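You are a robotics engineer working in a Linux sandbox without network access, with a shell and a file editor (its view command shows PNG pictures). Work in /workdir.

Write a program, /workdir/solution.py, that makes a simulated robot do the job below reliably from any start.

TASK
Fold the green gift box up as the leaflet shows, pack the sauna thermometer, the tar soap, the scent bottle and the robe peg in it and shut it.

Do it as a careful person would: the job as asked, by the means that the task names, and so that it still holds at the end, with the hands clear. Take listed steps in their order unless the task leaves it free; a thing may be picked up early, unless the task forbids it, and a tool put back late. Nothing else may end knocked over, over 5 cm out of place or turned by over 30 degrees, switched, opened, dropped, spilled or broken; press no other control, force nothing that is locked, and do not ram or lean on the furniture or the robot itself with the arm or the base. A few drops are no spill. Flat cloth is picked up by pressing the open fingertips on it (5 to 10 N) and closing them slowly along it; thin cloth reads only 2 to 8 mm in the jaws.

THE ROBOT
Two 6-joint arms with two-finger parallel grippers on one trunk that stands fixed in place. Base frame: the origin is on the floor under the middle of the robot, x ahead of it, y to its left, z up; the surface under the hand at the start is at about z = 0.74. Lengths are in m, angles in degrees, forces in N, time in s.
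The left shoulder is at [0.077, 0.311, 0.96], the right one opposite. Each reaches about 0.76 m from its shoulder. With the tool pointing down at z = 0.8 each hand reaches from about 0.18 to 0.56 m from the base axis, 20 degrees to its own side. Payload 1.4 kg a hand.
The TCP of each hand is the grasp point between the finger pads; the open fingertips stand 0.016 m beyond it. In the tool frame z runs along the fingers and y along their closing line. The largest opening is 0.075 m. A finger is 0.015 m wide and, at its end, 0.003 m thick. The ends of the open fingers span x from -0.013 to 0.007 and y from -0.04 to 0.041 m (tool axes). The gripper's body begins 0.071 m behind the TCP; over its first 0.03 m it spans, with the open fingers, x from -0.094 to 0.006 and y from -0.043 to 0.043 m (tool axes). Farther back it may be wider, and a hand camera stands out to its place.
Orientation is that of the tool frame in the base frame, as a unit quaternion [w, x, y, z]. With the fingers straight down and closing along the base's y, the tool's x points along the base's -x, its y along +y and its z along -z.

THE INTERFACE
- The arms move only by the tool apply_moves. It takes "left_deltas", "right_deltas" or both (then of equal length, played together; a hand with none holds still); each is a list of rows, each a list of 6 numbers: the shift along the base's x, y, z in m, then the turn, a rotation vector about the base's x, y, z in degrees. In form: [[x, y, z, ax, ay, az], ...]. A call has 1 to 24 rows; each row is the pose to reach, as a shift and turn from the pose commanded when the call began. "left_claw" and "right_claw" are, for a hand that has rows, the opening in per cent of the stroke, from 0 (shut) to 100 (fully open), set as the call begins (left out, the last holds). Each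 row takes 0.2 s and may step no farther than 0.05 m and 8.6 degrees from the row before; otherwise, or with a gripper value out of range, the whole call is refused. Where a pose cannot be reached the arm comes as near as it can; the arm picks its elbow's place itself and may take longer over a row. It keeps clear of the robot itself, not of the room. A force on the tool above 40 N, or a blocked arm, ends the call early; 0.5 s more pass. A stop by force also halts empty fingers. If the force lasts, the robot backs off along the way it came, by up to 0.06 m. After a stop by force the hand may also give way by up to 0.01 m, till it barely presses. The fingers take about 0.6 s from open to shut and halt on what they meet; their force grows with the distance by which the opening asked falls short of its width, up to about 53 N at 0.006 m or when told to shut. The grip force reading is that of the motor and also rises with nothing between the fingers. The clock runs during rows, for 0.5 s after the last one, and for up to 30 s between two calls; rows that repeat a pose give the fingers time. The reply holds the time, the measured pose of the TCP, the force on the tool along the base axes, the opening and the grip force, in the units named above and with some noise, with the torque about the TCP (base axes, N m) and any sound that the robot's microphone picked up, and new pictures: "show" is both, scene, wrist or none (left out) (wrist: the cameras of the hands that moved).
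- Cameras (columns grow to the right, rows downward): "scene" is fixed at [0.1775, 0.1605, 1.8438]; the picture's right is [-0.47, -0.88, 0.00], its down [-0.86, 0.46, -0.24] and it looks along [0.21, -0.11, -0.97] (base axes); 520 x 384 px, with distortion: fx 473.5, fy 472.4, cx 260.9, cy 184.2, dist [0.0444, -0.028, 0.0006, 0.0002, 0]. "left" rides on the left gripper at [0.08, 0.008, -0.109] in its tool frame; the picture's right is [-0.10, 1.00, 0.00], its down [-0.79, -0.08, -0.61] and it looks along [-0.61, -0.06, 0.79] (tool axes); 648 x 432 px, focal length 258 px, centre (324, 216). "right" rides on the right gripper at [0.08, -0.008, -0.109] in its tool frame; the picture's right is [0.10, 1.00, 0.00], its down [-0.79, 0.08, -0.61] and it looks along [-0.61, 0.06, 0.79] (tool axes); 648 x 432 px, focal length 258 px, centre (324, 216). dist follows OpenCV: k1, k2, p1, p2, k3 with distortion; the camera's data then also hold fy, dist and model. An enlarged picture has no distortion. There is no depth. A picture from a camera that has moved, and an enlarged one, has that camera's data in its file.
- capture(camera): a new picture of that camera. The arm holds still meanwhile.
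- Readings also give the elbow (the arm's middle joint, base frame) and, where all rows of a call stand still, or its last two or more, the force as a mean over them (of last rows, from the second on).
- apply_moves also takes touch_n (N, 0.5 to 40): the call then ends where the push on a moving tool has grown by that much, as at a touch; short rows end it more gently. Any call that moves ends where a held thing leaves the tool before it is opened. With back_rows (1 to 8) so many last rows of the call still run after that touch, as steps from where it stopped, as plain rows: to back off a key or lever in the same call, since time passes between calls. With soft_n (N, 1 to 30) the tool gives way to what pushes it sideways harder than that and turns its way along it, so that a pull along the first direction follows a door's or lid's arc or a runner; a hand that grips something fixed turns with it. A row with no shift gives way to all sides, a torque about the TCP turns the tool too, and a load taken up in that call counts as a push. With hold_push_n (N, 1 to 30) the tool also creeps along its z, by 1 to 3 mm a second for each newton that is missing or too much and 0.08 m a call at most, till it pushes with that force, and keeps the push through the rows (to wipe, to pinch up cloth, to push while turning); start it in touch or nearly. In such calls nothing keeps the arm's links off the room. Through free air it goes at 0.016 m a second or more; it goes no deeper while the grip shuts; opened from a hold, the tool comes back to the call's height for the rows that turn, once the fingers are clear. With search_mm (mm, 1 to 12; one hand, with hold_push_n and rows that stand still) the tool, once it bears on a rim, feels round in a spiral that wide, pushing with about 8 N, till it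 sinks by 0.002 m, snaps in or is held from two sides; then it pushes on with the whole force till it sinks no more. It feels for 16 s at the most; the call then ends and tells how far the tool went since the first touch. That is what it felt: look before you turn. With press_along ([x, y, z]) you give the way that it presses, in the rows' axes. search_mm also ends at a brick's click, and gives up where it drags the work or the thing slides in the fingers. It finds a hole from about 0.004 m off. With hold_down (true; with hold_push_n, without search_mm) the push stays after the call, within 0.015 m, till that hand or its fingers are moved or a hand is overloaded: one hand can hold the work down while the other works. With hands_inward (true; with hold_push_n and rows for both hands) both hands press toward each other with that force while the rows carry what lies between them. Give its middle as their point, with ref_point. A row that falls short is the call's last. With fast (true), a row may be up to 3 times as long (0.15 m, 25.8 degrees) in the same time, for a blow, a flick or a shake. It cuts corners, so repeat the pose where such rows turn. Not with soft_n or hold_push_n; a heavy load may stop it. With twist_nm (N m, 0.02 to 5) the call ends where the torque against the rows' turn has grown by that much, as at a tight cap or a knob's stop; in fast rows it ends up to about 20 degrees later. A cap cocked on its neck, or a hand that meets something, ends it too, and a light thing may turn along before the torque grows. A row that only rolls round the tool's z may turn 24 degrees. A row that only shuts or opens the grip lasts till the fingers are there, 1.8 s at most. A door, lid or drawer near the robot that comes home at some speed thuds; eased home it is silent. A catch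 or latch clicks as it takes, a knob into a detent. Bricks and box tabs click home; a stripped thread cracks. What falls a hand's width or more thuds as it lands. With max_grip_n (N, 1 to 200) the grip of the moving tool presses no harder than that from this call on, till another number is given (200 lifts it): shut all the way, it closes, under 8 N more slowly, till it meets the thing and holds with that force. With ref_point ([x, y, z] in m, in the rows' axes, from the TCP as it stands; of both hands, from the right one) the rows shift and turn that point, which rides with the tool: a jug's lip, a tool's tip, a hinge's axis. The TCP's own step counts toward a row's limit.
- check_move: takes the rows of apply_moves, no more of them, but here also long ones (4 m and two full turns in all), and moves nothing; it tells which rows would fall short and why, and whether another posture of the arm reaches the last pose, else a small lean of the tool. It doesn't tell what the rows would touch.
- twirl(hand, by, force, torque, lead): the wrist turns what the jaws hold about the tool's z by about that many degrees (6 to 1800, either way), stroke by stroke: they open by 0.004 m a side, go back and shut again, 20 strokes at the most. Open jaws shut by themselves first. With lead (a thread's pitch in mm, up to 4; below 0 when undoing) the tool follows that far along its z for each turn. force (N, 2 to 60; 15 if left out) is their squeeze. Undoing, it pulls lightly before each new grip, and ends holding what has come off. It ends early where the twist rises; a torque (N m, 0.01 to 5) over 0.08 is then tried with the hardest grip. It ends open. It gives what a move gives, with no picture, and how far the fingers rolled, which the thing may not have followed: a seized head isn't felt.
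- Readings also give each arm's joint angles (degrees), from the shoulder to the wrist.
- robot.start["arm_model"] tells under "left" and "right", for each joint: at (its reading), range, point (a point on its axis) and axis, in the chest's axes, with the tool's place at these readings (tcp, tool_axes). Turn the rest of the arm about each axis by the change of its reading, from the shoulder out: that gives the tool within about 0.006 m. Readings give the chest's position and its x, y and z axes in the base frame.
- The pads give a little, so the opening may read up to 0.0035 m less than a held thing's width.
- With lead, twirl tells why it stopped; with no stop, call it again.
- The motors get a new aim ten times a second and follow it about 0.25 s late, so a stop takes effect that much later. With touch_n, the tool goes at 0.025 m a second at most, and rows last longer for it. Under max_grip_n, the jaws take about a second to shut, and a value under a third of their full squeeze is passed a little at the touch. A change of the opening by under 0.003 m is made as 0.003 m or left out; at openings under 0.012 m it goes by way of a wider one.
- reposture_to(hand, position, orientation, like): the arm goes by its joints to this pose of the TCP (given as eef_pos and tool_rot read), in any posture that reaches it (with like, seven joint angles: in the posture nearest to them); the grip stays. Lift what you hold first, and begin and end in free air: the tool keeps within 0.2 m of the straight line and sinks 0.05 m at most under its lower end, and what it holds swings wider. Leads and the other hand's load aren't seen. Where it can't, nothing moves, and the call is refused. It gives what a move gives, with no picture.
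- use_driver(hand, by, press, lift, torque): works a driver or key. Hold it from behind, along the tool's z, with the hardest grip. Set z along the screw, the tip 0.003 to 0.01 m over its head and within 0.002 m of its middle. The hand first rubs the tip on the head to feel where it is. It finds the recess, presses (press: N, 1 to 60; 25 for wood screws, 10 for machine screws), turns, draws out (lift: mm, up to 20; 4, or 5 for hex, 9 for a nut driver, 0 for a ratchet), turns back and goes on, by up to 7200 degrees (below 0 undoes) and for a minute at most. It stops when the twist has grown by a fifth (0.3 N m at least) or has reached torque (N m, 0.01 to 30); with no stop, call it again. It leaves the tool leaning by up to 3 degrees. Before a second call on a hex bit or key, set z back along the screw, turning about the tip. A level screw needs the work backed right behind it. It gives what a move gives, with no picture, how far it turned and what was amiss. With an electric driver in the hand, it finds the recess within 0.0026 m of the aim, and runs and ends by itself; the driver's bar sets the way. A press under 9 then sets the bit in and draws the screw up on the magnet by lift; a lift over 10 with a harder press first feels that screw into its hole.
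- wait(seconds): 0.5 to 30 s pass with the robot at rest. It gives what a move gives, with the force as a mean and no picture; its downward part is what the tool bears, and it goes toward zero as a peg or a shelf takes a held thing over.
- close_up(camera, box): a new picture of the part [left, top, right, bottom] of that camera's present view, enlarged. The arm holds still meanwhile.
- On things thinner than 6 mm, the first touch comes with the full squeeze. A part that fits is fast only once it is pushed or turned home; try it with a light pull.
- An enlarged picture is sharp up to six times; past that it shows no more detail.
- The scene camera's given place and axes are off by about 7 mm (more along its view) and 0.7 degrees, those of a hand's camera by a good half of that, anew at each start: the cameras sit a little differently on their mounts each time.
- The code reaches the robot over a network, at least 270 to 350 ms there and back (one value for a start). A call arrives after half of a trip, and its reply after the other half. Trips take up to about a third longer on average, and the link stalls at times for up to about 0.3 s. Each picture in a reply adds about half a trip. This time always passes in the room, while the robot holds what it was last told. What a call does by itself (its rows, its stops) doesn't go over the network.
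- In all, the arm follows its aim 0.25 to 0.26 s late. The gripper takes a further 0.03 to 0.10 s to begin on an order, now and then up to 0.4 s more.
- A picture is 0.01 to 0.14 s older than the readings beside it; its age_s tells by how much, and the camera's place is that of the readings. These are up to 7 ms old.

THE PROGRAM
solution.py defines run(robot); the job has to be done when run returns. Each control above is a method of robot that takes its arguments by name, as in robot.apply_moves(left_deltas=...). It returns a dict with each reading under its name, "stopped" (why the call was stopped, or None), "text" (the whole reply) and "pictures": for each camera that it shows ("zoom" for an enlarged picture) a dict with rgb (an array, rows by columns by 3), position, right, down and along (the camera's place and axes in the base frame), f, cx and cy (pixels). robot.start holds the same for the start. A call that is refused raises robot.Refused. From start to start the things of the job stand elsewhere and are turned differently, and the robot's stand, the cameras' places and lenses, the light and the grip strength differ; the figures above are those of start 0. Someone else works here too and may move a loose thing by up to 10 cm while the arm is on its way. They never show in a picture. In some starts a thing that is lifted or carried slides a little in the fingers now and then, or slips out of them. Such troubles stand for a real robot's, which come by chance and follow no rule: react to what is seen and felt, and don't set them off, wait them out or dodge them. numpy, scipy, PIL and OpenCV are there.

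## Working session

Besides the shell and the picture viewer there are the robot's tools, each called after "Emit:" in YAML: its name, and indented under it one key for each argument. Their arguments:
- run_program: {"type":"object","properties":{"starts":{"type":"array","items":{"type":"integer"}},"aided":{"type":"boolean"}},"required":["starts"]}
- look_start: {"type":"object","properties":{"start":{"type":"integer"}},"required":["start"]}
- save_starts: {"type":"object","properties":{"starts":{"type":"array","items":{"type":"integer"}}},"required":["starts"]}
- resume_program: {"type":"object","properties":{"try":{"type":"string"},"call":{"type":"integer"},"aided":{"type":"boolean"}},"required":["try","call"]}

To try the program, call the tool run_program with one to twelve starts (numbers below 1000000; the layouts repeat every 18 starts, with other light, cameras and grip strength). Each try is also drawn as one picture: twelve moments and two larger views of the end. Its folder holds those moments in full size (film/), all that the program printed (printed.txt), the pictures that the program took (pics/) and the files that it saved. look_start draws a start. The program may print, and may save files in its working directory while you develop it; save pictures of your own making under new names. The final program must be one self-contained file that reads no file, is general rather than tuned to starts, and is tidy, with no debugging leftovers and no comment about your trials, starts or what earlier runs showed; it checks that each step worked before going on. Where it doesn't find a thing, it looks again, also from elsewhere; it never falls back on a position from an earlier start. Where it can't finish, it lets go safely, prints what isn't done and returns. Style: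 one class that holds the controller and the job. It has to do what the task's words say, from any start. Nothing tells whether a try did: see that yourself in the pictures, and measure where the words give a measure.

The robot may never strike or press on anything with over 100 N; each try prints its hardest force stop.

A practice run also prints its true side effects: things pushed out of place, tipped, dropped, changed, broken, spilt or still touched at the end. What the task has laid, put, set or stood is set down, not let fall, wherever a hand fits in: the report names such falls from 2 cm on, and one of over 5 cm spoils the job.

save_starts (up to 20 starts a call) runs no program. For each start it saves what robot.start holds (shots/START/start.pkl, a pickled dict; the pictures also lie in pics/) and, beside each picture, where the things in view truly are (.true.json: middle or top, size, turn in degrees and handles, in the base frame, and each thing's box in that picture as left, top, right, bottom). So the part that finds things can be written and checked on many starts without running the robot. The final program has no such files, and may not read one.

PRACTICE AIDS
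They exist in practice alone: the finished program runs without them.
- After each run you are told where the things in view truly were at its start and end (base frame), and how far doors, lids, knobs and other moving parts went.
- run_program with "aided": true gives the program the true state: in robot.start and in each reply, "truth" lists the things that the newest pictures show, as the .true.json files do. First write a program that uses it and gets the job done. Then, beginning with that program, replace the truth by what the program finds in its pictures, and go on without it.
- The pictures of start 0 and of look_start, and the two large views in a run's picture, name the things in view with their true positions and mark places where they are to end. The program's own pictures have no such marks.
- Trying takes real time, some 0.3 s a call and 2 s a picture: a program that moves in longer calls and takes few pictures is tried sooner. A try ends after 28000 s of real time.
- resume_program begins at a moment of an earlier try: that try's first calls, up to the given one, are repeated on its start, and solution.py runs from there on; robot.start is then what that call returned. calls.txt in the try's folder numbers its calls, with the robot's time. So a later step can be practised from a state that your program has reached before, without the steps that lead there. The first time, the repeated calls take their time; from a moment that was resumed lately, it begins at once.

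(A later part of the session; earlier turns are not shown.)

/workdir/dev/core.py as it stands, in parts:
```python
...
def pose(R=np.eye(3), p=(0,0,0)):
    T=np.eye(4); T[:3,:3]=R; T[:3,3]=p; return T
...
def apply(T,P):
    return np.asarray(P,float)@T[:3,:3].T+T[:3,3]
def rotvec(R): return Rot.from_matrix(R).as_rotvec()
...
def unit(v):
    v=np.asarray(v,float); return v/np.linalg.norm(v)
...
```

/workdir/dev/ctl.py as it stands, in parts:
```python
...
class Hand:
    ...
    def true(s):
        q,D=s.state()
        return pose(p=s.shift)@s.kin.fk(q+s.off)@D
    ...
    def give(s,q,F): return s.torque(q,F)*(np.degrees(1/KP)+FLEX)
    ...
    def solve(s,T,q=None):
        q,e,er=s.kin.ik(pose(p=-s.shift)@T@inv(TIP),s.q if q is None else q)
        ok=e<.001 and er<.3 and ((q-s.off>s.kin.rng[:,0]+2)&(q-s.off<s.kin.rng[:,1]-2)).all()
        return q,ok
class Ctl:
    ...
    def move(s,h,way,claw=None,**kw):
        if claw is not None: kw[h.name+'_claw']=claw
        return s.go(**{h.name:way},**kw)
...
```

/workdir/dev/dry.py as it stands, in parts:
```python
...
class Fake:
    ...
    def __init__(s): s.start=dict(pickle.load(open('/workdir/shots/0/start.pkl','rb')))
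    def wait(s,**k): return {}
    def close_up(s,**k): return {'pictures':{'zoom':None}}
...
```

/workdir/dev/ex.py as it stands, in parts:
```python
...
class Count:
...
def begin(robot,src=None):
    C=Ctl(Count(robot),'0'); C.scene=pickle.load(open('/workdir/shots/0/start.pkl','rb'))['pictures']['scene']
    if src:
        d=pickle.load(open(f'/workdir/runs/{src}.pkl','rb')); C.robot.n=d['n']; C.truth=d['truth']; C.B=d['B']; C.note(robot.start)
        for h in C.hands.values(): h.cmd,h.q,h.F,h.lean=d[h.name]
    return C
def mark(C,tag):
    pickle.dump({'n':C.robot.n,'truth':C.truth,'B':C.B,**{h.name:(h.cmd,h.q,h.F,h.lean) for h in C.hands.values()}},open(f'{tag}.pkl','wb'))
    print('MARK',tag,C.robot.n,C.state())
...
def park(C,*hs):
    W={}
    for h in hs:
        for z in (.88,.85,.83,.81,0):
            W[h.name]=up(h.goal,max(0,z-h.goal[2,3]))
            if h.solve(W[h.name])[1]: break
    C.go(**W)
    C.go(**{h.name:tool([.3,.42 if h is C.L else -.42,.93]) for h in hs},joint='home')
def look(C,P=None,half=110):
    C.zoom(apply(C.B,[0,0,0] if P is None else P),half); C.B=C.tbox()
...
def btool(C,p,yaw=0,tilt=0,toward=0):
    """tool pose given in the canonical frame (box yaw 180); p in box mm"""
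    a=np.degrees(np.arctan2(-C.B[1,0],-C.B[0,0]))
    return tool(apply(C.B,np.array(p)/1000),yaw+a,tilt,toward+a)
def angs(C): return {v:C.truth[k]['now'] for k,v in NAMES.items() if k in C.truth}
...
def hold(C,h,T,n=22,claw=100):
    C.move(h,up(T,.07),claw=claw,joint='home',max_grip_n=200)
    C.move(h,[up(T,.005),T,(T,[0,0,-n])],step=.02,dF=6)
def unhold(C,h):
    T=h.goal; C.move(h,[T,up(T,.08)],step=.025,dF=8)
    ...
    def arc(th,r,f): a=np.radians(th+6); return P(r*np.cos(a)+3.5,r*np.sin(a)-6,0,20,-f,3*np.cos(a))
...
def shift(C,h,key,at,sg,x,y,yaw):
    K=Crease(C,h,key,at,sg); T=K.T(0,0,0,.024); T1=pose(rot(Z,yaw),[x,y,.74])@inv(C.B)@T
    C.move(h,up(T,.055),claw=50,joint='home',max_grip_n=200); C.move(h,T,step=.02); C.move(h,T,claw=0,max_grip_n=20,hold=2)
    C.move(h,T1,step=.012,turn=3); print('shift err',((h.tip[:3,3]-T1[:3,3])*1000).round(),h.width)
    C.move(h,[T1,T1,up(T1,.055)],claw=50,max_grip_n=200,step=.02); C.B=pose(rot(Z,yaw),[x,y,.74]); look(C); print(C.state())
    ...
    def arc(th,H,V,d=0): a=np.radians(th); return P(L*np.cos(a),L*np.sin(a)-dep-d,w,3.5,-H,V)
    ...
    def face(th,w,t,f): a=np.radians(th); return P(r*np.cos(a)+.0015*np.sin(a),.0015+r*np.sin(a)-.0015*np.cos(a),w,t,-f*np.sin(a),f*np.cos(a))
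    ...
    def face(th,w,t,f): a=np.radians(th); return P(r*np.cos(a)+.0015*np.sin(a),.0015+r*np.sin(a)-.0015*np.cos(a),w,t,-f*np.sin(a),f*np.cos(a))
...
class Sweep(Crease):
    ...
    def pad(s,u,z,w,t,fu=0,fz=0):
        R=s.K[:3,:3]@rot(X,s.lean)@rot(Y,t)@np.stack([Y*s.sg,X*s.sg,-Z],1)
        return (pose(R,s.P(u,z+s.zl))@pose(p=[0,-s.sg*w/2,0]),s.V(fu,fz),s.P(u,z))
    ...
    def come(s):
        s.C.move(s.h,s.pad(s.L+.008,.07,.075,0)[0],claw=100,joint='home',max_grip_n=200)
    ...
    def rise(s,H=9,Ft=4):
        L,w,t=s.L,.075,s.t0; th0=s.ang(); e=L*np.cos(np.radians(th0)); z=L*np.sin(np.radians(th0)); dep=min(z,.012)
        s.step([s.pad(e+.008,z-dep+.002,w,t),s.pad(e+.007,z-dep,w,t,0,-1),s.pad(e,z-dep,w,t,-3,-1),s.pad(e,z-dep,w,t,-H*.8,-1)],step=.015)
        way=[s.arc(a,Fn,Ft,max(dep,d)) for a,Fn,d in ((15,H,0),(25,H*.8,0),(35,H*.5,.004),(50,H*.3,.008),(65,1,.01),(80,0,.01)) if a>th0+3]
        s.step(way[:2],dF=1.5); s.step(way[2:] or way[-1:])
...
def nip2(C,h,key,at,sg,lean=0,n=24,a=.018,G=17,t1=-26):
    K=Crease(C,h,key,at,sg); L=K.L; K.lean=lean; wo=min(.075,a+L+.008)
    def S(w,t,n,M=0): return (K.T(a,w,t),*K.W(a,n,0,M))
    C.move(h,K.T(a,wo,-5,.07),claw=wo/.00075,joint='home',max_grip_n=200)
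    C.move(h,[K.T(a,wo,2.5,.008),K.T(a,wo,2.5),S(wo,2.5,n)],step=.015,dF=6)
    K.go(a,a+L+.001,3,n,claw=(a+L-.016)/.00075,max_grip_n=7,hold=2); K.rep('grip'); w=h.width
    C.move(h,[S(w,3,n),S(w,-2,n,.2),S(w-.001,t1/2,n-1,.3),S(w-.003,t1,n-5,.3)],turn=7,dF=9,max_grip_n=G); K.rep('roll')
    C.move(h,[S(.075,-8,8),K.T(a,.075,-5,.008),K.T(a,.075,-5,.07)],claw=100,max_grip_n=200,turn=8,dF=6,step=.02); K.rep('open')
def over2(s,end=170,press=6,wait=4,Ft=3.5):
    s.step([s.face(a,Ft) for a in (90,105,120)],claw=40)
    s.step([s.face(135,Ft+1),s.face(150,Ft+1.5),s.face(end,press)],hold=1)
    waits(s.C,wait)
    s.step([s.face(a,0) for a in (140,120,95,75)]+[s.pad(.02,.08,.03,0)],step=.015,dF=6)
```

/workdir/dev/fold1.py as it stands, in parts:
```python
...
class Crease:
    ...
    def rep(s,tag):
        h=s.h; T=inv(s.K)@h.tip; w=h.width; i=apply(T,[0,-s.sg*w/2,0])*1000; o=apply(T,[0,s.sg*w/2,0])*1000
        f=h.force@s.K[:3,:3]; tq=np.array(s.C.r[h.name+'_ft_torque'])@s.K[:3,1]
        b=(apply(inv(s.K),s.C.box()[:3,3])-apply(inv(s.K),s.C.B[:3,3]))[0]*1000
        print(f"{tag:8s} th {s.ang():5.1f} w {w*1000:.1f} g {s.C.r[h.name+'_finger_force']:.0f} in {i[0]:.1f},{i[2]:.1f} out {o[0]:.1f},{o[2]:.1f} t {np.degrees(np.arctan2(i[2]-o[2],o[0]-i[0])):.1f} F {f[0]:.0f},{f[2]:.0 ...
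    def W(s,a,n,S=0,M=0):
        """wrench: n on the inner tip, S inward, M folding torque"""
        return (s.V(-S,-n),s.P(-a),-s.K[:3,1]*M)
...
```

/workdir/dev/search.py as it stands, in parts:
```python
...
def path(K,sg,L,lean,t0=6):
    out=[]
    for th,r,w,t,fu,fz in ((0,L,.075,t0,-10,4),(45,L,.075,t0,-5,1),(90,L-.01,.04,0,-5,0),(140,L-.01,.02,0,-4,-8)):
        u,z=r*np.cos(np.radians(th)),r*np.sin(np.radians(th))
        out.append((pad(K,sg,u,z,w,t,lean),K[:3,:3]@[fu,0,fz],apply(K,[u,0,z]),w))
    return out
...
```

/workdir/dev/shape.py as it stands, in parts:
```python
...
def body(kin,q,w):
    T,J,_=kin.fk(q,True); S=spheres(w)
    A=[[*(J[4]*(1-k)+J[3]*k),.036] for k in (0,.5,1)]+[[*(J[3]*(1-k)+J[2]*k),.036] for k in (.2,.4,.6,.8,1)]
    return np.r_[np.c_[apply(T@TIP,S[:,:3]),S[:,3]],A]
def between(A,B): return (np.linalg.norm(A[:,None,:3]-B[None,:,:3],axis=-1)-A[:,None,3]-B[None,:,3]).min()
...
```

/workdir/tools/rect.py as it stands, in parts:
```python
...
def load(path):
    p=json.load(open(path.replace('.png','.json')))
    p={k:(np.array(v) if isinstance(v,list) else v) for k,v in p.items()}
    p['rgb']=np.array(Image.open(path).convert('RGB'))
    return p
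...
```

```bash
cd /workdir; ls runs/002_start0/pics | head -30; ls -t runs/*/pics/*zoom*.png | wc -l; python3 - <<'E'
import json
t=json.load(open('/workdir/start0/pics/000_scene.true.json')) if __import__('os').path.exists('/workdir/start0/pics/000_scene.true.json') else json.load(open('/workdir/shots/0/pics/000_scene.true.json'))
print(json.dumps(t)[:6000])
E
```

```text
000_left.json
000_left.png
000_right.json
000_right.png
000_scene.json
000_scene.png
001_zoom.json
001_zoom.png
206
{"time_s": 0.0, "things": [{"name": "green gift box", "centre": [0.347, 0.009, 0.741], "size": [0.203, 0.163, 0.003], "yaw": -166.0, "tilt": 0, "foot_top_z": [0.74, 0.743], "box": [227, 156, 336, 265]}, {"name": "sauna thermometer", "centre": [0.52, 0.206, 0.752], "size": [0.098, 0.052, 0.024], "yaw": 115.0, "tilt": 0, "foot_top_z": [0.74, 0.764], "box": [152, 162, 193, 205]}, {"name": "green gift box inside", "top": [0.348, 0.008, 0.743], "size": [0.176, 0.126], "yaw": -166.0}, {"name": "tar soap", "centre": [0.466, 0.365, 0.752], "size": [0.07, 0.045, 0.024], "yaw": -55.0, "tilt": 0, "foot_top_z": [0.74, 0.764], "box": [103, 217, 137, 253]}, {"name": "scent bottle", "centre": [0.255, -0.38, 0.752], "size": [0.087, 0.032, 0.024], "yaw": -120.0, "tilt": 0, "foot_top_z": [0.74, 0.764], "box": [423, 158, 462, 173]}, {"name": "robe peg", "centre": [0.385, -0.379, 0.755], "size": [0.042, 0.042, 0.031], "yaw": 104.0, "tilt": 0, "foot_top_z": [0.74, 0.771], "box": [402, 112, 422, 131]}, {"name": "green gift box lid", "centre": [0.396, -0.191, 0.741], "moves": "turns", "axis": [-0.97, -0.24, 0.0], "pivot": [0.378, -0.117, 0.741], "now": 0.0, "shut_open": [90.0, 0.0], "box": [293, 116, 394, 203]}, {"name": "green gift box right lid wing", "centre": [0.285, -0.222, 0.741], "handles": [[0.274, -0.236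, 0.741]], "moves": "turns", "axis": [-0.24, 0.97, 0.0], "pivot": [0.302, -0.214, 0.741], "now": 0.0, "shut_open": [90.0, 0.0], "box": [351, 163, 399, 204]}, {"name": "green gift box back wall", "centre": [0.372, -0.094, 0.741], "moves": "turns", "axis": [-0.97, -0.24, 0.0], "pivot": [0.367, -0.07, 0.741], "now": -0.0, "shut_open": [90.0, 0.0], "box": [278, 144, 351, 217]}, {"name": "green gift box right back ear", "centre": [0.25, -0.123, 0.741], "handles": [[0.259, -0.142, 0.741]], "moves": "turns", "axis": [-0.97, -0.24, 0.0], "pivot": [0.243, -0.097, 0.741], "now": 0.0, "shut_open": [90.0, 0.0], "box": [336, 204, 362, 233]}, {"name": "green gift box lid flap", "centre": [0.419, -0.284, 0.741], "handles": [[0.422, -0.296, 0.741]], "moves": "turns", "axis": [-0.97, -0.24, 0.0], "pivot": [0.414, -0.265, 0.741], "now": 0.0, "shut_open": [90.0, 0.0], "box": [367, 131, 400, 159]}, {"name": "green gift box left lid wing", "centre": [0.509, -0.167, 0.741], "handles": [[0.525, -0.174, 0.741]], "moves": "turns", "axis": [0.24, -0.97, 0.0], "pivot": [0.491, -0.168, 0.741], "now": 0.0, "shut_open": [90.0, 0.0], "box": [293, 101, 326, 143]}, {"name": "green gift box left back ear", "centre": [0.494, -0.063, 0.741], "handles": [[0.49, -0.085, 0.741]], "moves": "turns", "axis": [-0.97, -0.24, 0.0], "pivot": [0.488, -0.037, 0.741], "now": 0.0, "shut_open": [90.0, 0.0], "box": [263, 132, 292, 156]}, {"name": "green gift box right side", "centre": [0.225, -0.021, 0.741], "moves": "turns", "axis": [-0.24, 0.97, 0.0], "pivot": [0.249, -0.015, 0.741], "now": 0.0, "shut_open": [90.0, 0.0], "box": [285, 218, 349, 280]}, {"name": "green gift box left side", "centre": [0.469, 0.039, 0.741], "moves": "turns", "axis": [0.24, -0.97, 0.0], "pivot": [0.446, 0.033, 0.741], "now": 0.0, "shut_open":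 [90.0, 0.0], "box": [214, 143, 276, 199]}, {"name": "green gift box front wall", "centre": [0.322, 0.112, 0.741], "moves": "turns", "axis": [0.97, 0.24, 0.0], "pivot": [0.328, 0.088, 0.741], "now": -0.0, "shut_open": [90.0, 0.0], "box": [211, 200, 284, 280]}]}
```

View /workdir/runs/065_start0/film.png

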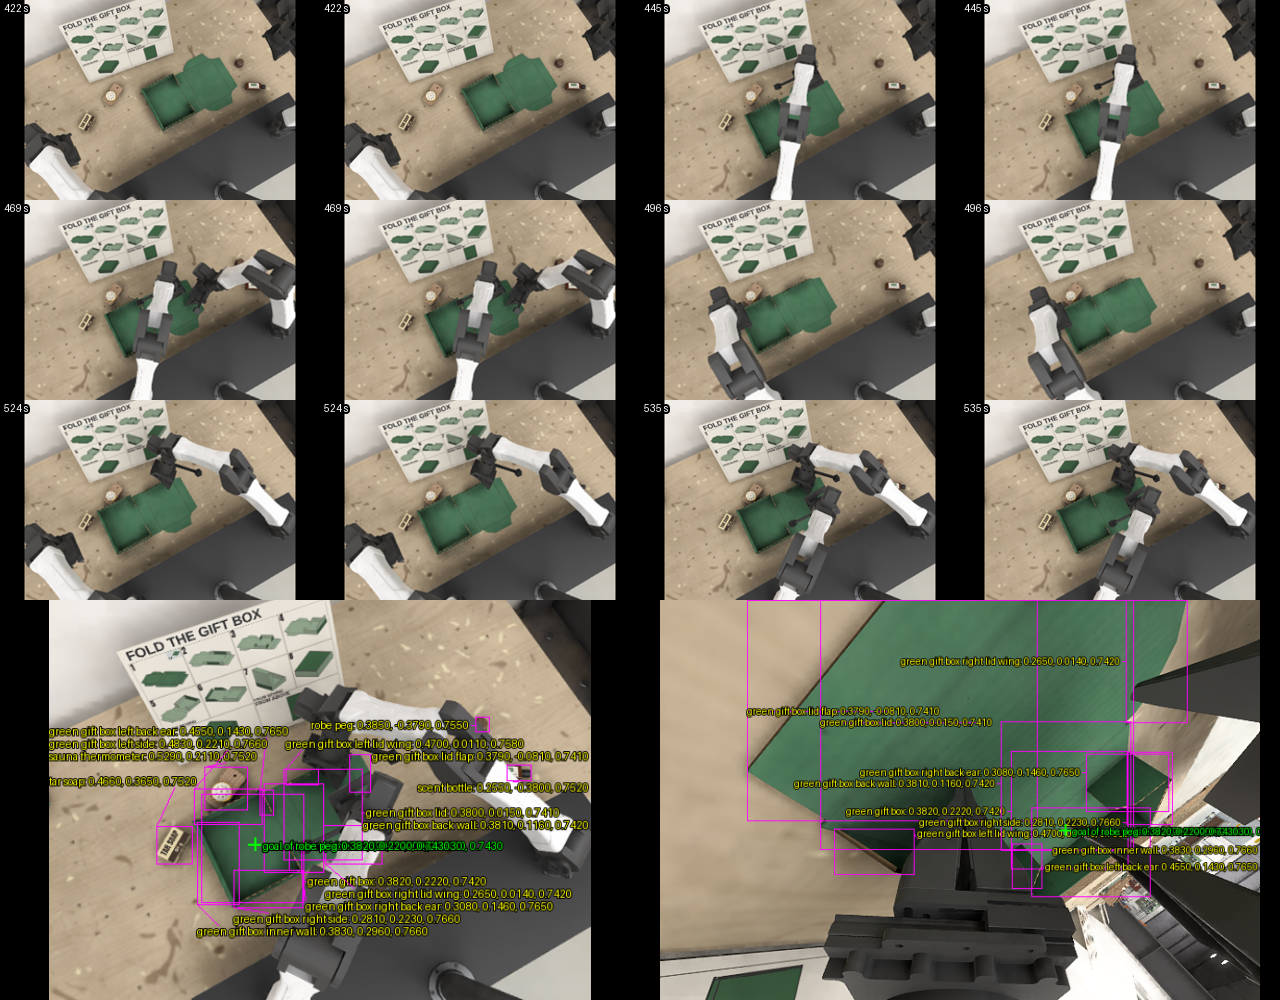

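View /workdir/runs/002_start0/pics/001_zoom.png

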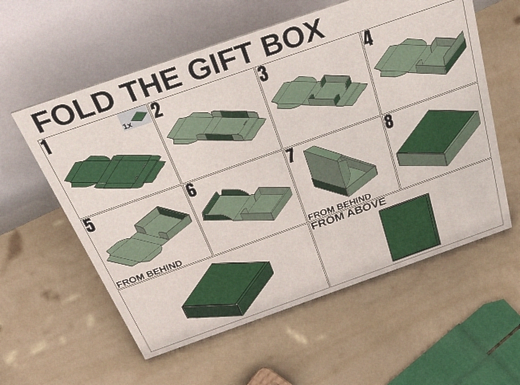

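```bash
cd /workdir; ls runs/003_start0/pics runs/004_start0/pics | head -40; cat runs/065_start0/calls.txt | tail -5; python3 - <<'E'
import pickle
s=pickle.load(open('/workdir/shots/0/start.pkl','rb'))
print(s.keys()); print(s['text'][:3000])
E
```

```text
runs/003_start0/pics:
000_left.json
000_left.png
000_right.json
000_right.png
000_scene.json
000_scene.png
001_zoom.json
001_zoom.png
002_zoom.json
002_zoom.png
003_zoom.json
003_zoom.png
004_zoom.json
004_zoom.png
005_zoom.json
005_zoom.png
006_zoom.json
006_zoom.png
007_zoom.json
007_zoom.png
008_zoom.json
008_zoom.png

runs/004_start0/pics:
000_left.json
000_left.png
000_right.json
000_right.png
000_scene.json
000_scene.png
001_right.json
001_right.png
001_scene.json
001_scene.png
002_zoom.json
002_zoom.png
003_zoom.json
003_zoom.png
004_zoom.json
226 524.1 s apply_moves
227 526.8 s apply_moves
228 530.9 s apply_moves
229 533.7 s apply_moves
230 535.2 s apply_moves
dict_keys(['stopped', 'text', 't', 'left_eef_pos', 'left_tool_rot', 'left_contact_force', 'left_ft_torque', 'left_grip_width', 'left_finger_force', 'left_joint angles', 'left_elbow', 'right_eef_pos', 'right_tool_rot', 'right_contact_force', 'right_ft_torque', 'right_grip_width', 'right_finger_force', 'right_joint angles', 'right_elbow', 'chest position', 'chest axes', 'pictures', 'arm_model'])
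t: 0.0
left_eef_pos: [0.3397, 0.5065, 0.9526]
left_tool_rot: [0.002, -0.002, 1.0, 0.005]
left_contact_force: [0.3, -1.0, 0.0]
left_ft_torque: [0.0, 0.0, -0.01]
left_grip_width: 0.0749
left_finger_force: 0.1
left_joint angles: [-32.4, 24.5, 0.0, 80.8, 74.2, 90.4, -32.2]
left_elbow: [0.1699, 0.3692, 1.2001]
right_eef_pos: [0.3511, -0.1793, 0.9524]
right_tool_rot: [0.003, -0.001, 1.0, 0.005]
right_contact_force: [0.4, -0.3, -0.3]
right_ft_torque: [0.01, -0.05, 0.02]
right_grip_width: 0.0749
right_finger_force: 0.1
right_joint angles: [19.6, 18.3, 0.0, 89.5, 71.8, 89.6, 19.5]
right_elbow: [0.1569, -0.2659, 1.2111]
chest position: [0.0, 0.0002, 0.9599]
chest axes: [[1.0, -0.0004, 0.0], [0.0004, 1.0, 0.0], [0.0, 0.0, 1.0]]
```

```bash
cd /workdir; cat >> dev/ex.py <<'E'
def wrench(x):
    if not isinstance(x,tuple): return x,np.zeros(6)
    return x[0],np.r_[x[1],np.cross(x[2]-x[0][:3,3],x[1])+(x[3] if len(x)>3 else 0) if len(x)>2 else np.zeros(3)]
def cmd_of(h,x):
    T,F=wrench(x); q,ok=h.solve(T,h.kin.at)
    return h.kin.fk(q-h.off-h.sag(q)-BIAS+h.give(q,F)),ok,q
def clear(C,pairs,closer=0):
    """pairs: list of {hand: item}; the check's text, or None if all is reached"""
    rows={h:[] for h in pairs[0]}
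    for p in pairs:
        c={h:cmd_of(h,x) for h,x in p.items()}
        if not all(v[1] for v in c.values()): return 'ik'
        mid=np.mean([apply(v[0],[0,0,-.1]) for v in c.values()],0)
        for h,(T,_,_) in c.items():
            d=unit(mid-apply(T,[0,0,-.1]))*closer/2 if len(c)>1 else 0
            rows[h].append(np.r_[T[:3,3]+d-h.cmd[:3,3],np.degrees(rotvec(T[:3,:3]@h.cmd[:3,:3].T))].tolist())
    t=C.robot.check_move(**{h.name+'_deltas':r for h,r in rows.items()})['text']
    return None if 'every' in t else t
def margin(C,S):
    its=[S.pad(S.L+.008,0,.075,S.t0),S.arc(15,9,4),S.arc(50,3,4,.008),S.face(120,3.5),S.face(165,8)]
    P=[{S.h:x,S.o:(S.Th,np.array([0,0,-S.N])-.4*x[1]*[1,1,0])} for x in its]
    m=-1
    for c in (0,.015,.03,.045):
        t=clear(C,P,c)
        if t: break
        m=c
    ph=min(shape.between(*[shape.body(h.kin,cmd_of(h,x)[2],(.075 if i<3 else .03) if h is S.h else 0) for h,x in p.items()]) for i,p in enumerate(P))
    return m,round(ph*1000),t and t[:110]
E
cat > solution.py <<'E'
import sys; sys.path.insert(0,'/workdir/dev')
from ex import *
def run(robot):
    C=begin(robot,'065_start0/farwing'); L,R=C.L,C.R
    for name,(x,y,yaw),h,o,key,at,sg,lean,hp in [
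      ('far side',(.371,.029,185),L,R,'sideL',-.045,1,-17,([15,15,3],-62,27,80)),
      ('far wing',(.352,.199,180),L,R,'wingL',.198,1,-17,([19,258,3],-62,27,80)),
      ('near side',(.379,.046,173),L,R,'sideR',-.01,-1,10,([-30,10,3],45,29,122)),
      ('near side',(.379,.046,173),L,R,'sideR',-.01,-1,10,([-44,10,3],45,29,122)),
      ('near side',(.379,.046,173),L,R,'sideR',-.03,-1,10,([-30,20,3],45,29,115)),
      ('near side',(.379,.046,173),L,R,'sideR',-.03,-1,0,([-30,20,3],45,29,115)),
      ('near side',(.379,.046,173),L,R,'sideR',-.03,-1,-10,([-30,20,3],45,29,115)),
      ('near side',(.379,.046,173),L,R,'sideR',-.03,-1,20,([-30,20,3],45,29,115)),
      ('near side',(.379,.046,173),L,R,'sideR',-.03,-1,10,([-30,20,3],90,29,115)),
      ('near side',(.379,.046,173),L,R,'sideR',-.03,-1,10,([-30,20,3],0,29,115)),
      ('near side',(.379,.046,173),L,R,'sideR',-.03,-1,10,([-30,20,3],-50,29,100)),
      ('near wing',(.38,.22,180),L,R,'wingR',.2,-1,10,([-45,238,3],45,29,122)),
      ('near wing',(.38,.24,175),L,R,'wingR',.195,-1,10,([-30,260,3],45,29,115)),
      ('near wing',(.38,.24,175),L,R,'wingR',.195,-1,10,([-30,260,3],0,29,115)),
      ('near wing',(.38,.24,175),L,R,'wingR',.195,-1,10,([-30,260,3],-50,29,100)),
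      ('near wing',(.32,.18,195),R,L,'wingR',.24,1,-10,([-30,190,3],-45,29,-115)),
      ('near wing',(.32,.18,195),R,L,'wingR',.24,1,-10,([-30,190,3],0,29,-115)),
      ('near wing',(.32,.18,195),R,L,'wingR',.24,1,10,([-30,190,3],0,29,-115)),
      ('flap',(.37,.22,180),R,L,'flap',0,-1,0,([0,165,3],0,20,-90)),
      ]:
        C.B=pose(rot(Z,yaw),[x,y,.74]); C.tbox=lambda:C.B
        S=Sweep(C,h,o,key,at,sg,lean,btool(C,*hp),20,8)
        print(name,x,y,yaw,at,lean,hp,margin(C,S))
E
```

```text
(no output)
```

Emit:
resume_program:
  try: "065_start0"
  call: 210
  aided: true

```text
start 0: the program ran to its end; ended at 506 s after 60 calls; force stops 0; side effects: none; picture: runs/066_start0/film.png
truly, at the start (base frame, m): green gift box middle [0.347, 0.009, 0.741], turned -166.0 degrees; sauna thermometer middle [0.52, 0.206, 0.752], turned 115.0 degrees; green gift box inside top [0.348, 0.008, 0.743], turned -166.0 degrees; tar soap middle [0.466, 0.365, 0.752], turned -55.0 degrees; scent bottle middle [0.255, -0.38, 0.752], turned -120.0 degrees; robe peg middle [0.385, -0.379, 0.755], turned 104.0 degrees; green gift box lid middle [0.396, -0.191, 0.741], turned to 0.0 degrees (shut 90.0, open 0.0); green gift box right lid wing middle [0.285, -0.222, 0.741], turned to 0.0 degrees (shut 90.0, open 0.0); green gift box back wall middle [0.372, -0.094, 0.741], turned to -0.0 degrees (shut 90.0, open 0.0); green gift box right back ear middle [0.25, -0.123, 0.741], turned to 0.0 degrees (shut 90.0, open 0.0); green gift box lid flap middle [0.419, -0.284, 0.741], turned to 0.0 degrees (shut 90.0, open 0.0); green gift box left lid wing middle [0.509, -0.167, 0.741], turned to 0.0 degrees (shut 90.0, open 0.0); green gift box left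 back ear middle [0.494, -0.063, 0.741], turned to 0.0 degrees (shut 90.0, open 0.0); green gift box right side middle [0.225, -0.021, 0.741], turned to 0.0 degrees (shut 90.0, open 0.0); green gift box left side middle [0.469, 0.039, 0.741], turned to 0.0 degrees (shut 90.0, open 0.0); green gift box front wall middle [0.322, 0.112, 0.741], turned to -0.0 degrees (shut 90.0, open 0.0)
truly, at the end (base frame, m): green gift box middle [0.352, 0.199, 0.742], turned -180.0 degrees; sauna thermometer middle [0.529, 0.211, 0.752], turned 118.0 degrees; green gift box inside top [0.352, 0.197, 0.743], turned -180.0 degrees; tar soap middle [0.466, 0.365, 0.752], turned -55.0 degrees; scent bottle middle [0.255, -0.38, 0.752], turned -120.0 degrees; robe peg middle [0.385, -0.379, 0.755], turned 104.0 degrees; green gift box wall top middle [0.351, 0.278, 0.79], turned to 89.5 degrees (shut 90.0, open 0.0); green gift box front wall middle [0.351, 0.281, 0.766], turned to 89.4 degrees (shut 90.0, open 0.0); green gift box inner wall middle [0.351, 0.274, 0.766], turned to 89.6 degrees (shut 90.0, open 0.0); green gift box right side middle [0.251, 0.199, 0.766], turned to 91.5 degrees (shut 90.0, open 0.0); green gift box left side middle [0.453, 0.199, 0.766], turned to 91.5 degrees (shut 90.0, open 0.0); green gift box right back ear middle [0.278, 0.122, 0.765], turned to 93.0 degrees (shut 90.0, open 0.0); green gift box left back ear middle [0.426, 0.121, 0.765], turned to 90.4 degrees (shut 90.0, open 0.0); green gift box lid flap middle [0.353, -0.103, 0.742], turned to 0.2 degrees (shut 90.0, open 0.0); green gift box back wall middle [0.352, 0.093, 0.742], turned to -0.0 degrees (shut 90.0, open 0.0)
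truly, parts that move: green gift box lid turns from 90 (shut) to 0 (open) degrees: 0 at the start, -0.2 to 0.1 on the way, 0 at the end; green gift box right lid wing turns from 90 (shut) to 0 (open) degrees: 0 at the start, 0 to 0.2 on the way, 0.2 at the end; green gift box back wall turns from 90 (shut) to 0 (open) degrees: -0 at the start, -0.7 to 0.1 on the way, -0 at the end; green gift box right back ear turns from 90 (shut) to 0 (open) degrees: 0 at the start, 0 to 93 on the way, 93 at the end; green gift box lid flap turns from 90 (shut) to 0 (open) degrees: 0 at the start, 0 to 0.2 on the way, 0.2 at the end; green gift box left lid wing turns from 90 (shut) to 0 (open) degrees: 0 at the start, 0 to 172 on the way, 100.8 at the end; green gift box left back ear turns from 90 (shut) to 0 (open) degrees: 0 at the start, 0 to 90.5 on the way, 90.4 at the end; green gift box right side turns from 90 (shut) to 0 (open) degrees: 0 at the start, 0 to 91.5 on the way, 91.5 at the end
the other arm; short by 0.025 m and 2.0 degrees; ')
near side 0.379 0.046 173 -0.01 10 ([-44, 10, 3], 45, 29, 122) (0.015, 11, 'left hand would fall short: row 5 (row 5: the arm would meet the other arm; short by 0.026 m and 3.0 degrees; ')
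near side 0.379 0.046 173 -0.03 10 ([-30, 20, 3], 45, 29, 115) (0.015, -8, 'left hand would fall short: row 5 (row 5: the arm would meet the other arm; short by 0.03 m and 3.0 degrees; a')
near side 0.379 0.046 173 -0.03 0 ([-30, 20, 3], 45, 29, 115) (-1, -10, 'left hand would fall short: row 5 (row 5: the arm would meet the other arm; short by 0.015 m and 1.0 degrees; ')
near side 0.379 0.046 173 -0.03 -10 ([-30, 20, 3], 45, 29, 115) (-1, -7, 'left hand would fall short: row 4, 5 (row 4: the arm would meet the other arm; short by 0.005 m and 3.0 degree')
near side 0.379 0.046 173 -0.03 20 ([-30, 20, 3], 45, 29, 115) (0.03, 2, 'left hand would fall short: row 5 (row 5: the arm would meet the other arm; short by 0.006 m and 1.0 degrees; ')
near side 0.379 0.046 173 -0.03 10 ([-30, 20, 3], 90, 29, 115) (-1, -27, 'left hand would fall short: row 5 (row 5: the arm would meet the other arm; short by 0.037 m and 4.0 degrees; ')
near side 0.379 0.046 173 -0.03 10 ([-30, 20, 3], 0, 29, 115) (0.045, 0, None)
near side 0.379 0.046 173 -0.03 10 ([-30, 20, 3], -50, 29, 100) (0.045, -29, None)
near wing 0.38 0.22 180 0.2 10 ([-45, 238, 3], 45, 29, 122) (0.03, 14, 'left hand would fall short: row 5 (row 5: the arm would meet the other arm; short by 0.028 m and 5.0 degrees; ')
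near wing 0.38 0.24 175 0.195 10 ([-30, 260, 3], 45, 29, 115) (0.03, -3, 'left hand would fall short: row 5 (row 5: the arm would meet the other arm; short by 0.03 m and 5.0 degrees; a')
near wing 0.38 0.24 175 0.195 10 ([-30, 260, 3], 0, 29, 115) (0.045, 14, None)
near wing 0.38 0.24 175 0.195 10 ([-30, 260, 3], -50, 29, 100) (0.045, -17, None)
near wing 0.32 0.18 195 0.24 -10 ([-30, 190, 3], -45, 29, -115) (0.03, 23, 'right hand would fall short: row 5 (row 5: the arm would meet the other arm; short by 0.024 m and 3.0 degrees;')
near wing 0.32 0.18 195 0.24 -10 ([-30, 190, 3], 0, 29, -115) (0.045, -4, None)
near wing 0.32 0.18 195 0.24 10 ([-30, 190, 3], 0, 29, -115) (0.015, -13, 'right hand would fall short: row 5 (row 5: the arm would meet the other arm; short by 0.015 m and 1.0 degrees;')
flap 0.37 0.22 180 0 0 ([0, 165, 3], 0, 20, -90) (0, -5, 'right hand would fall short: row 5 (row 5: the arm would meet the other arm; short by 0.011 m and 1.0 degrees;')
```

```bash
cd /workdir; cat > solution.py <<'E'
import sys; sys.path.insert(0,'/workdir/dev')
from ex import *
def run(robot):
    C=begin(robot,'065_start0/farwing'); L,R=C.L,C.R
    shift(C,L,'front',0,1,.38,.23,175); park(C,L)
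    nip2(C,R,'wingR',.2,1,lean=6,n=20,G=15); park(C,R)
    Th=btool(C,[-30,260,3],0,29,115); hold(C,R,Th,n=18,claw=0)
    S=Sweep(C,L,R,'wingR',.195,-1,15,Th,18,8); S.come(); S.rise(H=8); over2(S,end=165)
    unhold(C,R); park(C,L,R); look(C); mark(C,'nearwing')
    nip2(C,R,'flap',0,-1,n=20,G=15)
    Th=btool(C,[0,190,3],0,35,-90); hold(C,L,Th,n=18,claw=0)
    S=Sweep(C,R,L,'flap',0,-1,0,Th,18,12); print(margin(C,S)); S.come(); S.rise(H=8); over2(S,end=168)
    unhold(C,L); park(C,L,R); look(C); mark(C,'flap')
E
python3 dev/dry.py
```

```text
TIGHT ['run:6', 'nip2:377'] joint 25 plat 10 gap 198 elbow 79 ('right', 4, array([ 64.,  49.,  74.,  64.,  89., -22.]))
FAIL ['<module>:34', 'run:12', 'margin:409', 'clear:402', '__getattr__:5'] AttributeError("'Fake' object has no attribute 'check_move'")
```

```bash
cd /workdir; sed -i "s/    def wait(s,\*\*k): return {}/    def wait(s,**k): return {}\n    def check_move(s,**k): return {'text':'every'}/" dev/dry.py; python3 dev/dry.py
```

```text
TIGHT ['run:6', 'nip2:377'] joint 25 plat 10 gap 198 elbow 79 ('right', 4, array([ 64.,  49.,  74.,  64.,  89., -22.]))
TIGHT ['run:12', 'over2:383', 'step:270'] joint 41 plat 86 gap -2 elbow 54 ('right', 4, array([40., 47., 85., 48., 90., 45.]))
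TIGHT ['run:12', 'over2:385', 'step:270'] joint 35 plat 90 gap 7 elbow 54 ('right', 4, array([36., 36., 90., 54., 90., 41.]))
dry ok
```

Emit:
resume_program:
  try: "065_start0"
  call: 210
  aided: true

```text
start 0: the program ran to its end; ended at 602 s after 52 calls; force stops 0; side effects: none; picture: runs/067_start0/film.png
truly, at the start (base frame, m): green gift box middle [0.347, 0.009, 0.741], turned -166.0 degrees; sauna thermometer middle [0.52, 0.206, 0.752], turned 115.0 degrees; green gift box inside top [0.348, 0.008, 0.743], turned -166.0 degrees; tar soap middle [0.466, 0.365, 0.752], turned -55.0 degrees; scent bottle middle [0.255, -0.38, 0.752], turned -120.0 degrees; robe peg middle [0.385, -0.379, 0.755], turned 104.0 degrees; green gift box lid middle [0.396, -0.191, 0.741], turned to 0.0 degrees (shut 90.0, open 0.0); green gift box right lid wing middle [0.285, -0.222, 0.741], turned to 0.0 degrees (shut 90.0, open 0.0); green gift box back wall middle [0.372, -0.094, 0.741], turned to -0.0 degrees (shut 90.0, open 0.0); green gift box right back ear middle [0.25, -0.123, 0.741], turned to 0.0 degrees (shut 90.0, open 0.0); green gift box lid flap middle [0.419, -0.284, 0.741], turned to 0.0 degrees (shut 90.0, open 0.0); green gift box left lid wing middle [0.509, -0.167, 0.741], turned to 0.0 degrees (shut 90.0, open 0.0); green gift box left back ear middle [0.494, -0.063, 0.741], turned to 0.0 degrees (shut 90.0, open 0.0); green gift box right side middle [0.225, -0.021, 0.741], turned to 0.0 degrees (shut 90.0, open 0.0); green gift box left side middle [0.469, 0.039, 0.741], turned to 0.0 degrees (shut 90.0, open 0.0); green gift box front wall middle [0.322, 0.112, 0.741], turned to -0.0 degrees (shut 90.0, open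 0.0)
truly, at the end (base frame, m): green gift box middle [0.384, 0.228, 0.742], turned 174.0 degrees; sauna thermometer middle [0.531, 0.21, 0.752], turned 117.0 degrees; green gift box inside top [0.384, 0.227, 0.743], turned 174.0 degrees; tar soap middle [0.466, 0.365, 0.752], turned -55.0 degrees; scent bottle middle [0.255, -0.38, 0.752], turned -120.0 degrees; robe peg middle [0.385, -0.379, 0.755], turned 104.0 degrees; green gift box wall top middle [0.393, 0.306, 0.79], turned to 88.6 degrees (shut 90.0, open 0.0); green gift box front wall middle [0.393, 0.31, 0.766], turned to 89.4 degrees (shut 90.0, open 0.0); green gift box inner wall middle [0.392, 0.303, 0.766], turned to 90.5 degrees (shut 90.0, open 0.0); green gift box right side middle [0.284, 0.239, 0.766], turned to 91.5 degrees (shut 90.0, open 0.0); green gift box right back ear middle [0.302, 0.16, 0.765], turned to 92.8 degrees (shut 90.0, open 0.0); green gift box left side middle [0.484, 0.217, 0.766], turned to 91.4 degrees (shut 90.0, open 0.0); green gift box left back ear middle [0.449, 0.142, 0.765], turned to 90.2 degrees (shut 90.0, open 0.0); green gift box back wall middle [0.372, 0.123, 0.742], turned to -0.0 degrees (shut 90.0, open 0.0); green gift box lid flap middle [0.353, -0.049, 0.761], turned to 100.9 degrees (shut 90.0, open 0.0); green gift box right lid wing middle [0.246, 0.033, 0.742], turned to 0.2 degrees (shut 90.0, open 0.0)
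truly, parts that move: green gift box lid turns from 90 (shut) to 0 (open) degrees: 0 at the start, 0 to 0.1 on the way, 0 at the end; green gift box right lid wing turns from 90 (shut) to 0 (open) degrees: 0 at the start, 0 to 0.3 on the way, 0.2 at the end; green gift box back wall turns from 90 (shut) to 0 (open) degrees: -0 at the start, -0.2 to -0 on the way, -0 at the end; green gift box right back ear turns from 90 (shut) to 0 (open) degrees: 0 at the start, 0 to 93 on the way, 92.8 at the end; green gift box lid flap turns from 90 (shut) to 0 (open) degrees: 0 at the start, 0 to 172 on the way, 100.9 at the end; green gift box left lid wing turns from 90 (shut) to 0 (open) degrees: 0 at the start, 0 to 100.8 on the way, 100.7 at the end; green gift box left back ear turns from 90 (shut) to 0 (open) degrees: 0 at the start, 0 to 90.4 on the way, 90.2 at the end; green gift box right side turns from 90 (shut) to 0 (open) degrees: 0 at the start, 0 to 91.5 on the way, 91.5 at the end
shift err [-2. -0. -2.] 0.009
box [0.381, 0.231, 0.742] 175.0 tilt 0 front=89 top=89 inner=90 sideR=92 sideL=92 fearR=90 fearL=90 bearR=93 bearL=90 wingL=101
grip     th   0.2 w 64.0 g 5 in -17.5,3.4 out 46.5,1.1 t 2.1 F 0,22 M 0.43 box 0
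roll     th   0.3 w 44.5 g 0 in -11.7,4.5 out 28.2,24.2 t -26.3 F 0,12 M 0.29 box 1
open     th   0.3 w 74.9 g 0 in -18.2,70.2 out 56.4,76.8 t -5.1 F -1,-2 M -0.03 box 1
tip 42,3.0 e 2,1 th -0 F [8. 4.] box [0. 0.] gap 36
tip -13,38.2 e -48,26 th 0 F [ 1. -1.] box [4. 0.] gap 23
tip -23,38.8 e -29,12 th 0 F [2. 1.] box [4. 0.] gap 22
tip -34,30.6 e -20,2 th 0 F [4. 1.] box [4. 0.] gap 19
tip -35,5.1 e -6,-7 th 0 F [3. 3.] box [4. 0.] gap 26
tip 20,82.9 e -0,1 th 0 F [ 0. -2.] box [4. 0.] gap 45
MARK nearwing 239 box [0.384, 0.232, 0.742] 174.0 tilt 0 front=89 top=89 inner=90 sideR=92 sideL=92 fearR=90 fearL=90 bearR=93 bearL=90 wingL=101
grip     th   0.3 w 57.3 g 5 in -16.3,0.9 out 41.0,-1.7 t 2.6 F -0,20 M 0.25 box 2
roll     th   4.6 w 42.1 g 0 in -12.0,2.5 out 25.8,21.2 t -26.3 F 3,15 M 0.24 box 4
open     th   4.6 w 74.9 g 0 in -16.6,70.4 out 58.0,77.1 t -5.1 F -0,-1 M -0.03 box 4
(0.03, 2, 'right hand would fall short: row 5 (row 5: the arm would meet the other arm; short by 0.016 m and 1.0 degrees;')
tip 40,0.4 e 1,1 th 4 F [9. 2.] box [0. 0.] gap 61
tip 39,11.8 e 3,-2 th 21 F [10. -4.] box [0. 0.] gap 56
tip 24,29.6 e 17,-2 th 53 F [9. 1.] box [0. 0.] gap 37
tip -15,31.6 e -1,4 th 119 F [6. 3.] box [0. 0.] gap 18
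tip -33,6.9 e -4,-2 th 172 F [4. 6.] box [0. 0.] gap -4
tip 20,81.1 e 0,1 th 101 F [-2. -2.] box [0. 0.] gap 75
MARK flap 262 box [0.384, 0.228, 0.742] 174.0 tilt 0 front=89 top=89 inner=90 flap=101 sideR=92 sideL=91 fearR=90 fearL=90 bearR=93 bearL=90 wingL=101
```

```bash
cd /workdir; cat $(ls -d runs/*/ | tail -1)printed.txt | cut -c1-250
```

```text
shift err [-2. -0. -2.] 0.009
box [0.381, 0.231, 0.742] 175.0 tilt 0 front=89 top=89 inner=90 sideR=92 sideL=92 fearR=90 fearL=90 bearR=93 bearL=90 wingL=101
grip     th   0.2 w 64.0 g 5 in -17.5,3.4 out 46.5,1.1 t 2.1 F 0,22 M 0.43 box 0
roll     th   0.3 w 44.5 g 0 in -11.7,4.5 out 28.2,24.2 t -26.3 F 0,12 M 0.29 box 1
open     th   0.3 w 74.9 g 0 in -18.2,70.2 out 56.4,76.8 t -5.1 F -1,-2 M -0.03 box 1
tip 42,3.0 e 2,1 th -0 F [8. 4.] box [0. 0.] gap 36
tip -13,38.2 e -48,26 th 0 F [ 1. -1.] box [4. 0.] gap 23
tip -23,38.8 e -29,12 th 0 F [2. 1.] box [4. 0.] gap 22
tip -34,30.6 e -20,2 th 0 F [4. 1.] box [4. 0.] gap 19
tip -35,5.1 e -6,-7 th 0 F [3. 3.] box [4. 0.] gap 26
tip 20,82.9 e -0,1 th 0 F [ 0. -2.] box [4. 0.] gap 45
MARK nearwing 239 box [0.384, 0.232, 0.742] 174.0 tilt 0 front=89 top=89 inner=90 sideR=92 sideL=92 fearR=90 fearL=90 bearR=93 bearL=90 wingL=101
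grip     th   0.3 w 57.3 g 5 in -16.3,0.9 out 41.0,-1.7 t 2.6 F -0,20 M 0.25 box 2
roll     th   4.6 w 42.1 g 0 in -12.0,2.5 out 25.8,21.2 t -26.3 F 3,15 M 0.24 box 4
open     th   4.6 w 74.9 g 0 in -16.6,70.4 out 58.0,77.1 t -5.1 F -0,-1 M -0.03 box 4
(0.03, 2, 'right hand would fall short: row 5 (row 5: the arm would meet the other arm; short by 0.016 m and 1.0 degrees;')
tip 40,0.4 e 1,1 th 4 F [9. 2.] box [0. 0.] gap 61
tip 39,11.8 e 3,-2 th 21 F [10. -4.] box [0. 0.] gap 56
tip 24,29.6 e 17,-2 th 53 F [9. 1.] box [0. 0.] gap 37
tip -15,31.6 e -1,4 th 119 F [6. 3.] box [0. 0.] gap 18
tip -33,6.9 e -4,-2 th 172 F [4. 6.] box [0. 0.] gap -4
tip 20,81.1 e 0,1 th 101 F [-2. -2.] box [0. 0.] gap 75
MARK flap 262 box [0.384, 0.228, 0.742] 174.0 tilt 0 front=89 top=89 inner=90 flap=101 sideR=92 sideL=91 fearR=90 fearL=90 bearR=93 bearL=90 wingL=101
```

```bash
cd /workdir; cat >> dev/ex.py <<'E'
def nip3(C,h,key,at,sg,lean=0,n=22,a=.018,G=16,t1=-26):
    K=Crease(C,h,key,at,sg); L=K.L; K.lean=lean; wo=min(.075,a+L+.008)
    def S(w,t,n,M=0): return (K.T(a,w,t),*K.W(a,n,0,M))
    C.move(h,K.T(a,wo,-5,.07),claw=wo/.00075,joint='home',max_grip_n=200)
    C.move(h,[K.T(a,wo,2.5,.008),K.T(a,wo,2.5),S(wo,2.5,n)],step=.015,dF=6)
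    C.move(h,S(a+L+.001,3,n),claw=(a+L-.016)/.00075,max_grip_n=7,hold=1); K.rep('grip')
    C.move(h,S(a+L,3,n),max_grip_n=10.5); K.rep('grip'); w=h.width
    C.move(h,[S(w,3,n),S(w,-2,n,.2),S(w-.001,t1/2,n-1,.3),S(w-.003,t1,n-5,.3)],turn=7,dF=9,max_grip_n=G); K.rep('roll')
    C.move(h,[S(.075,-8,8),K.T(a,.075,-5,.008),K.T(a,.075,-5,.07)],claw=100,max_grip_n=200,turn=8,dF=6,step=.02); K.rep('open')
E
cat > solution.py <<'E'
import sys; sys.path.insert(0,'/workdir/dev')
from ex import *
def run(robot):
    C=begin(robot,'065_start0/farwing'); L,R=C.L,C.R
    shift(C,L,'front',0,1,.38,.23,175); park(C,L)
    for i in range(3):
        nip3(C,R,'wingR',.2,1,lean=6)
        if angs(C)['wingR']>3: break
    park(C,R)
    Th=btool(C,[-30,260,3],0,29,115); hold(C,R,Th,n=18,claw=0)
    S=Sweep(C,L,R,'wingR',.195,-1,15,Th,18,8); S.come(); S.rise(H=8); over2(S,end=165)
    unhold(C,R); park(C,L,R); look(C); mark(C,'nearwing')
    nip3(C,R,'flap',0,-1)
    Th=btool(C,[0,185,3],0,35,-90); hold(C,L,Th,n=18,claw=0)
    S=Sweep(C,R,L,'flap',0,-1,0,Th,18,12); S.come(); S.rise(H=8); over2(S,end=168)
    unhold(C,L); park(C,L,R); look(C); mark(C,'flap')
E
```

```text
(no output)
```

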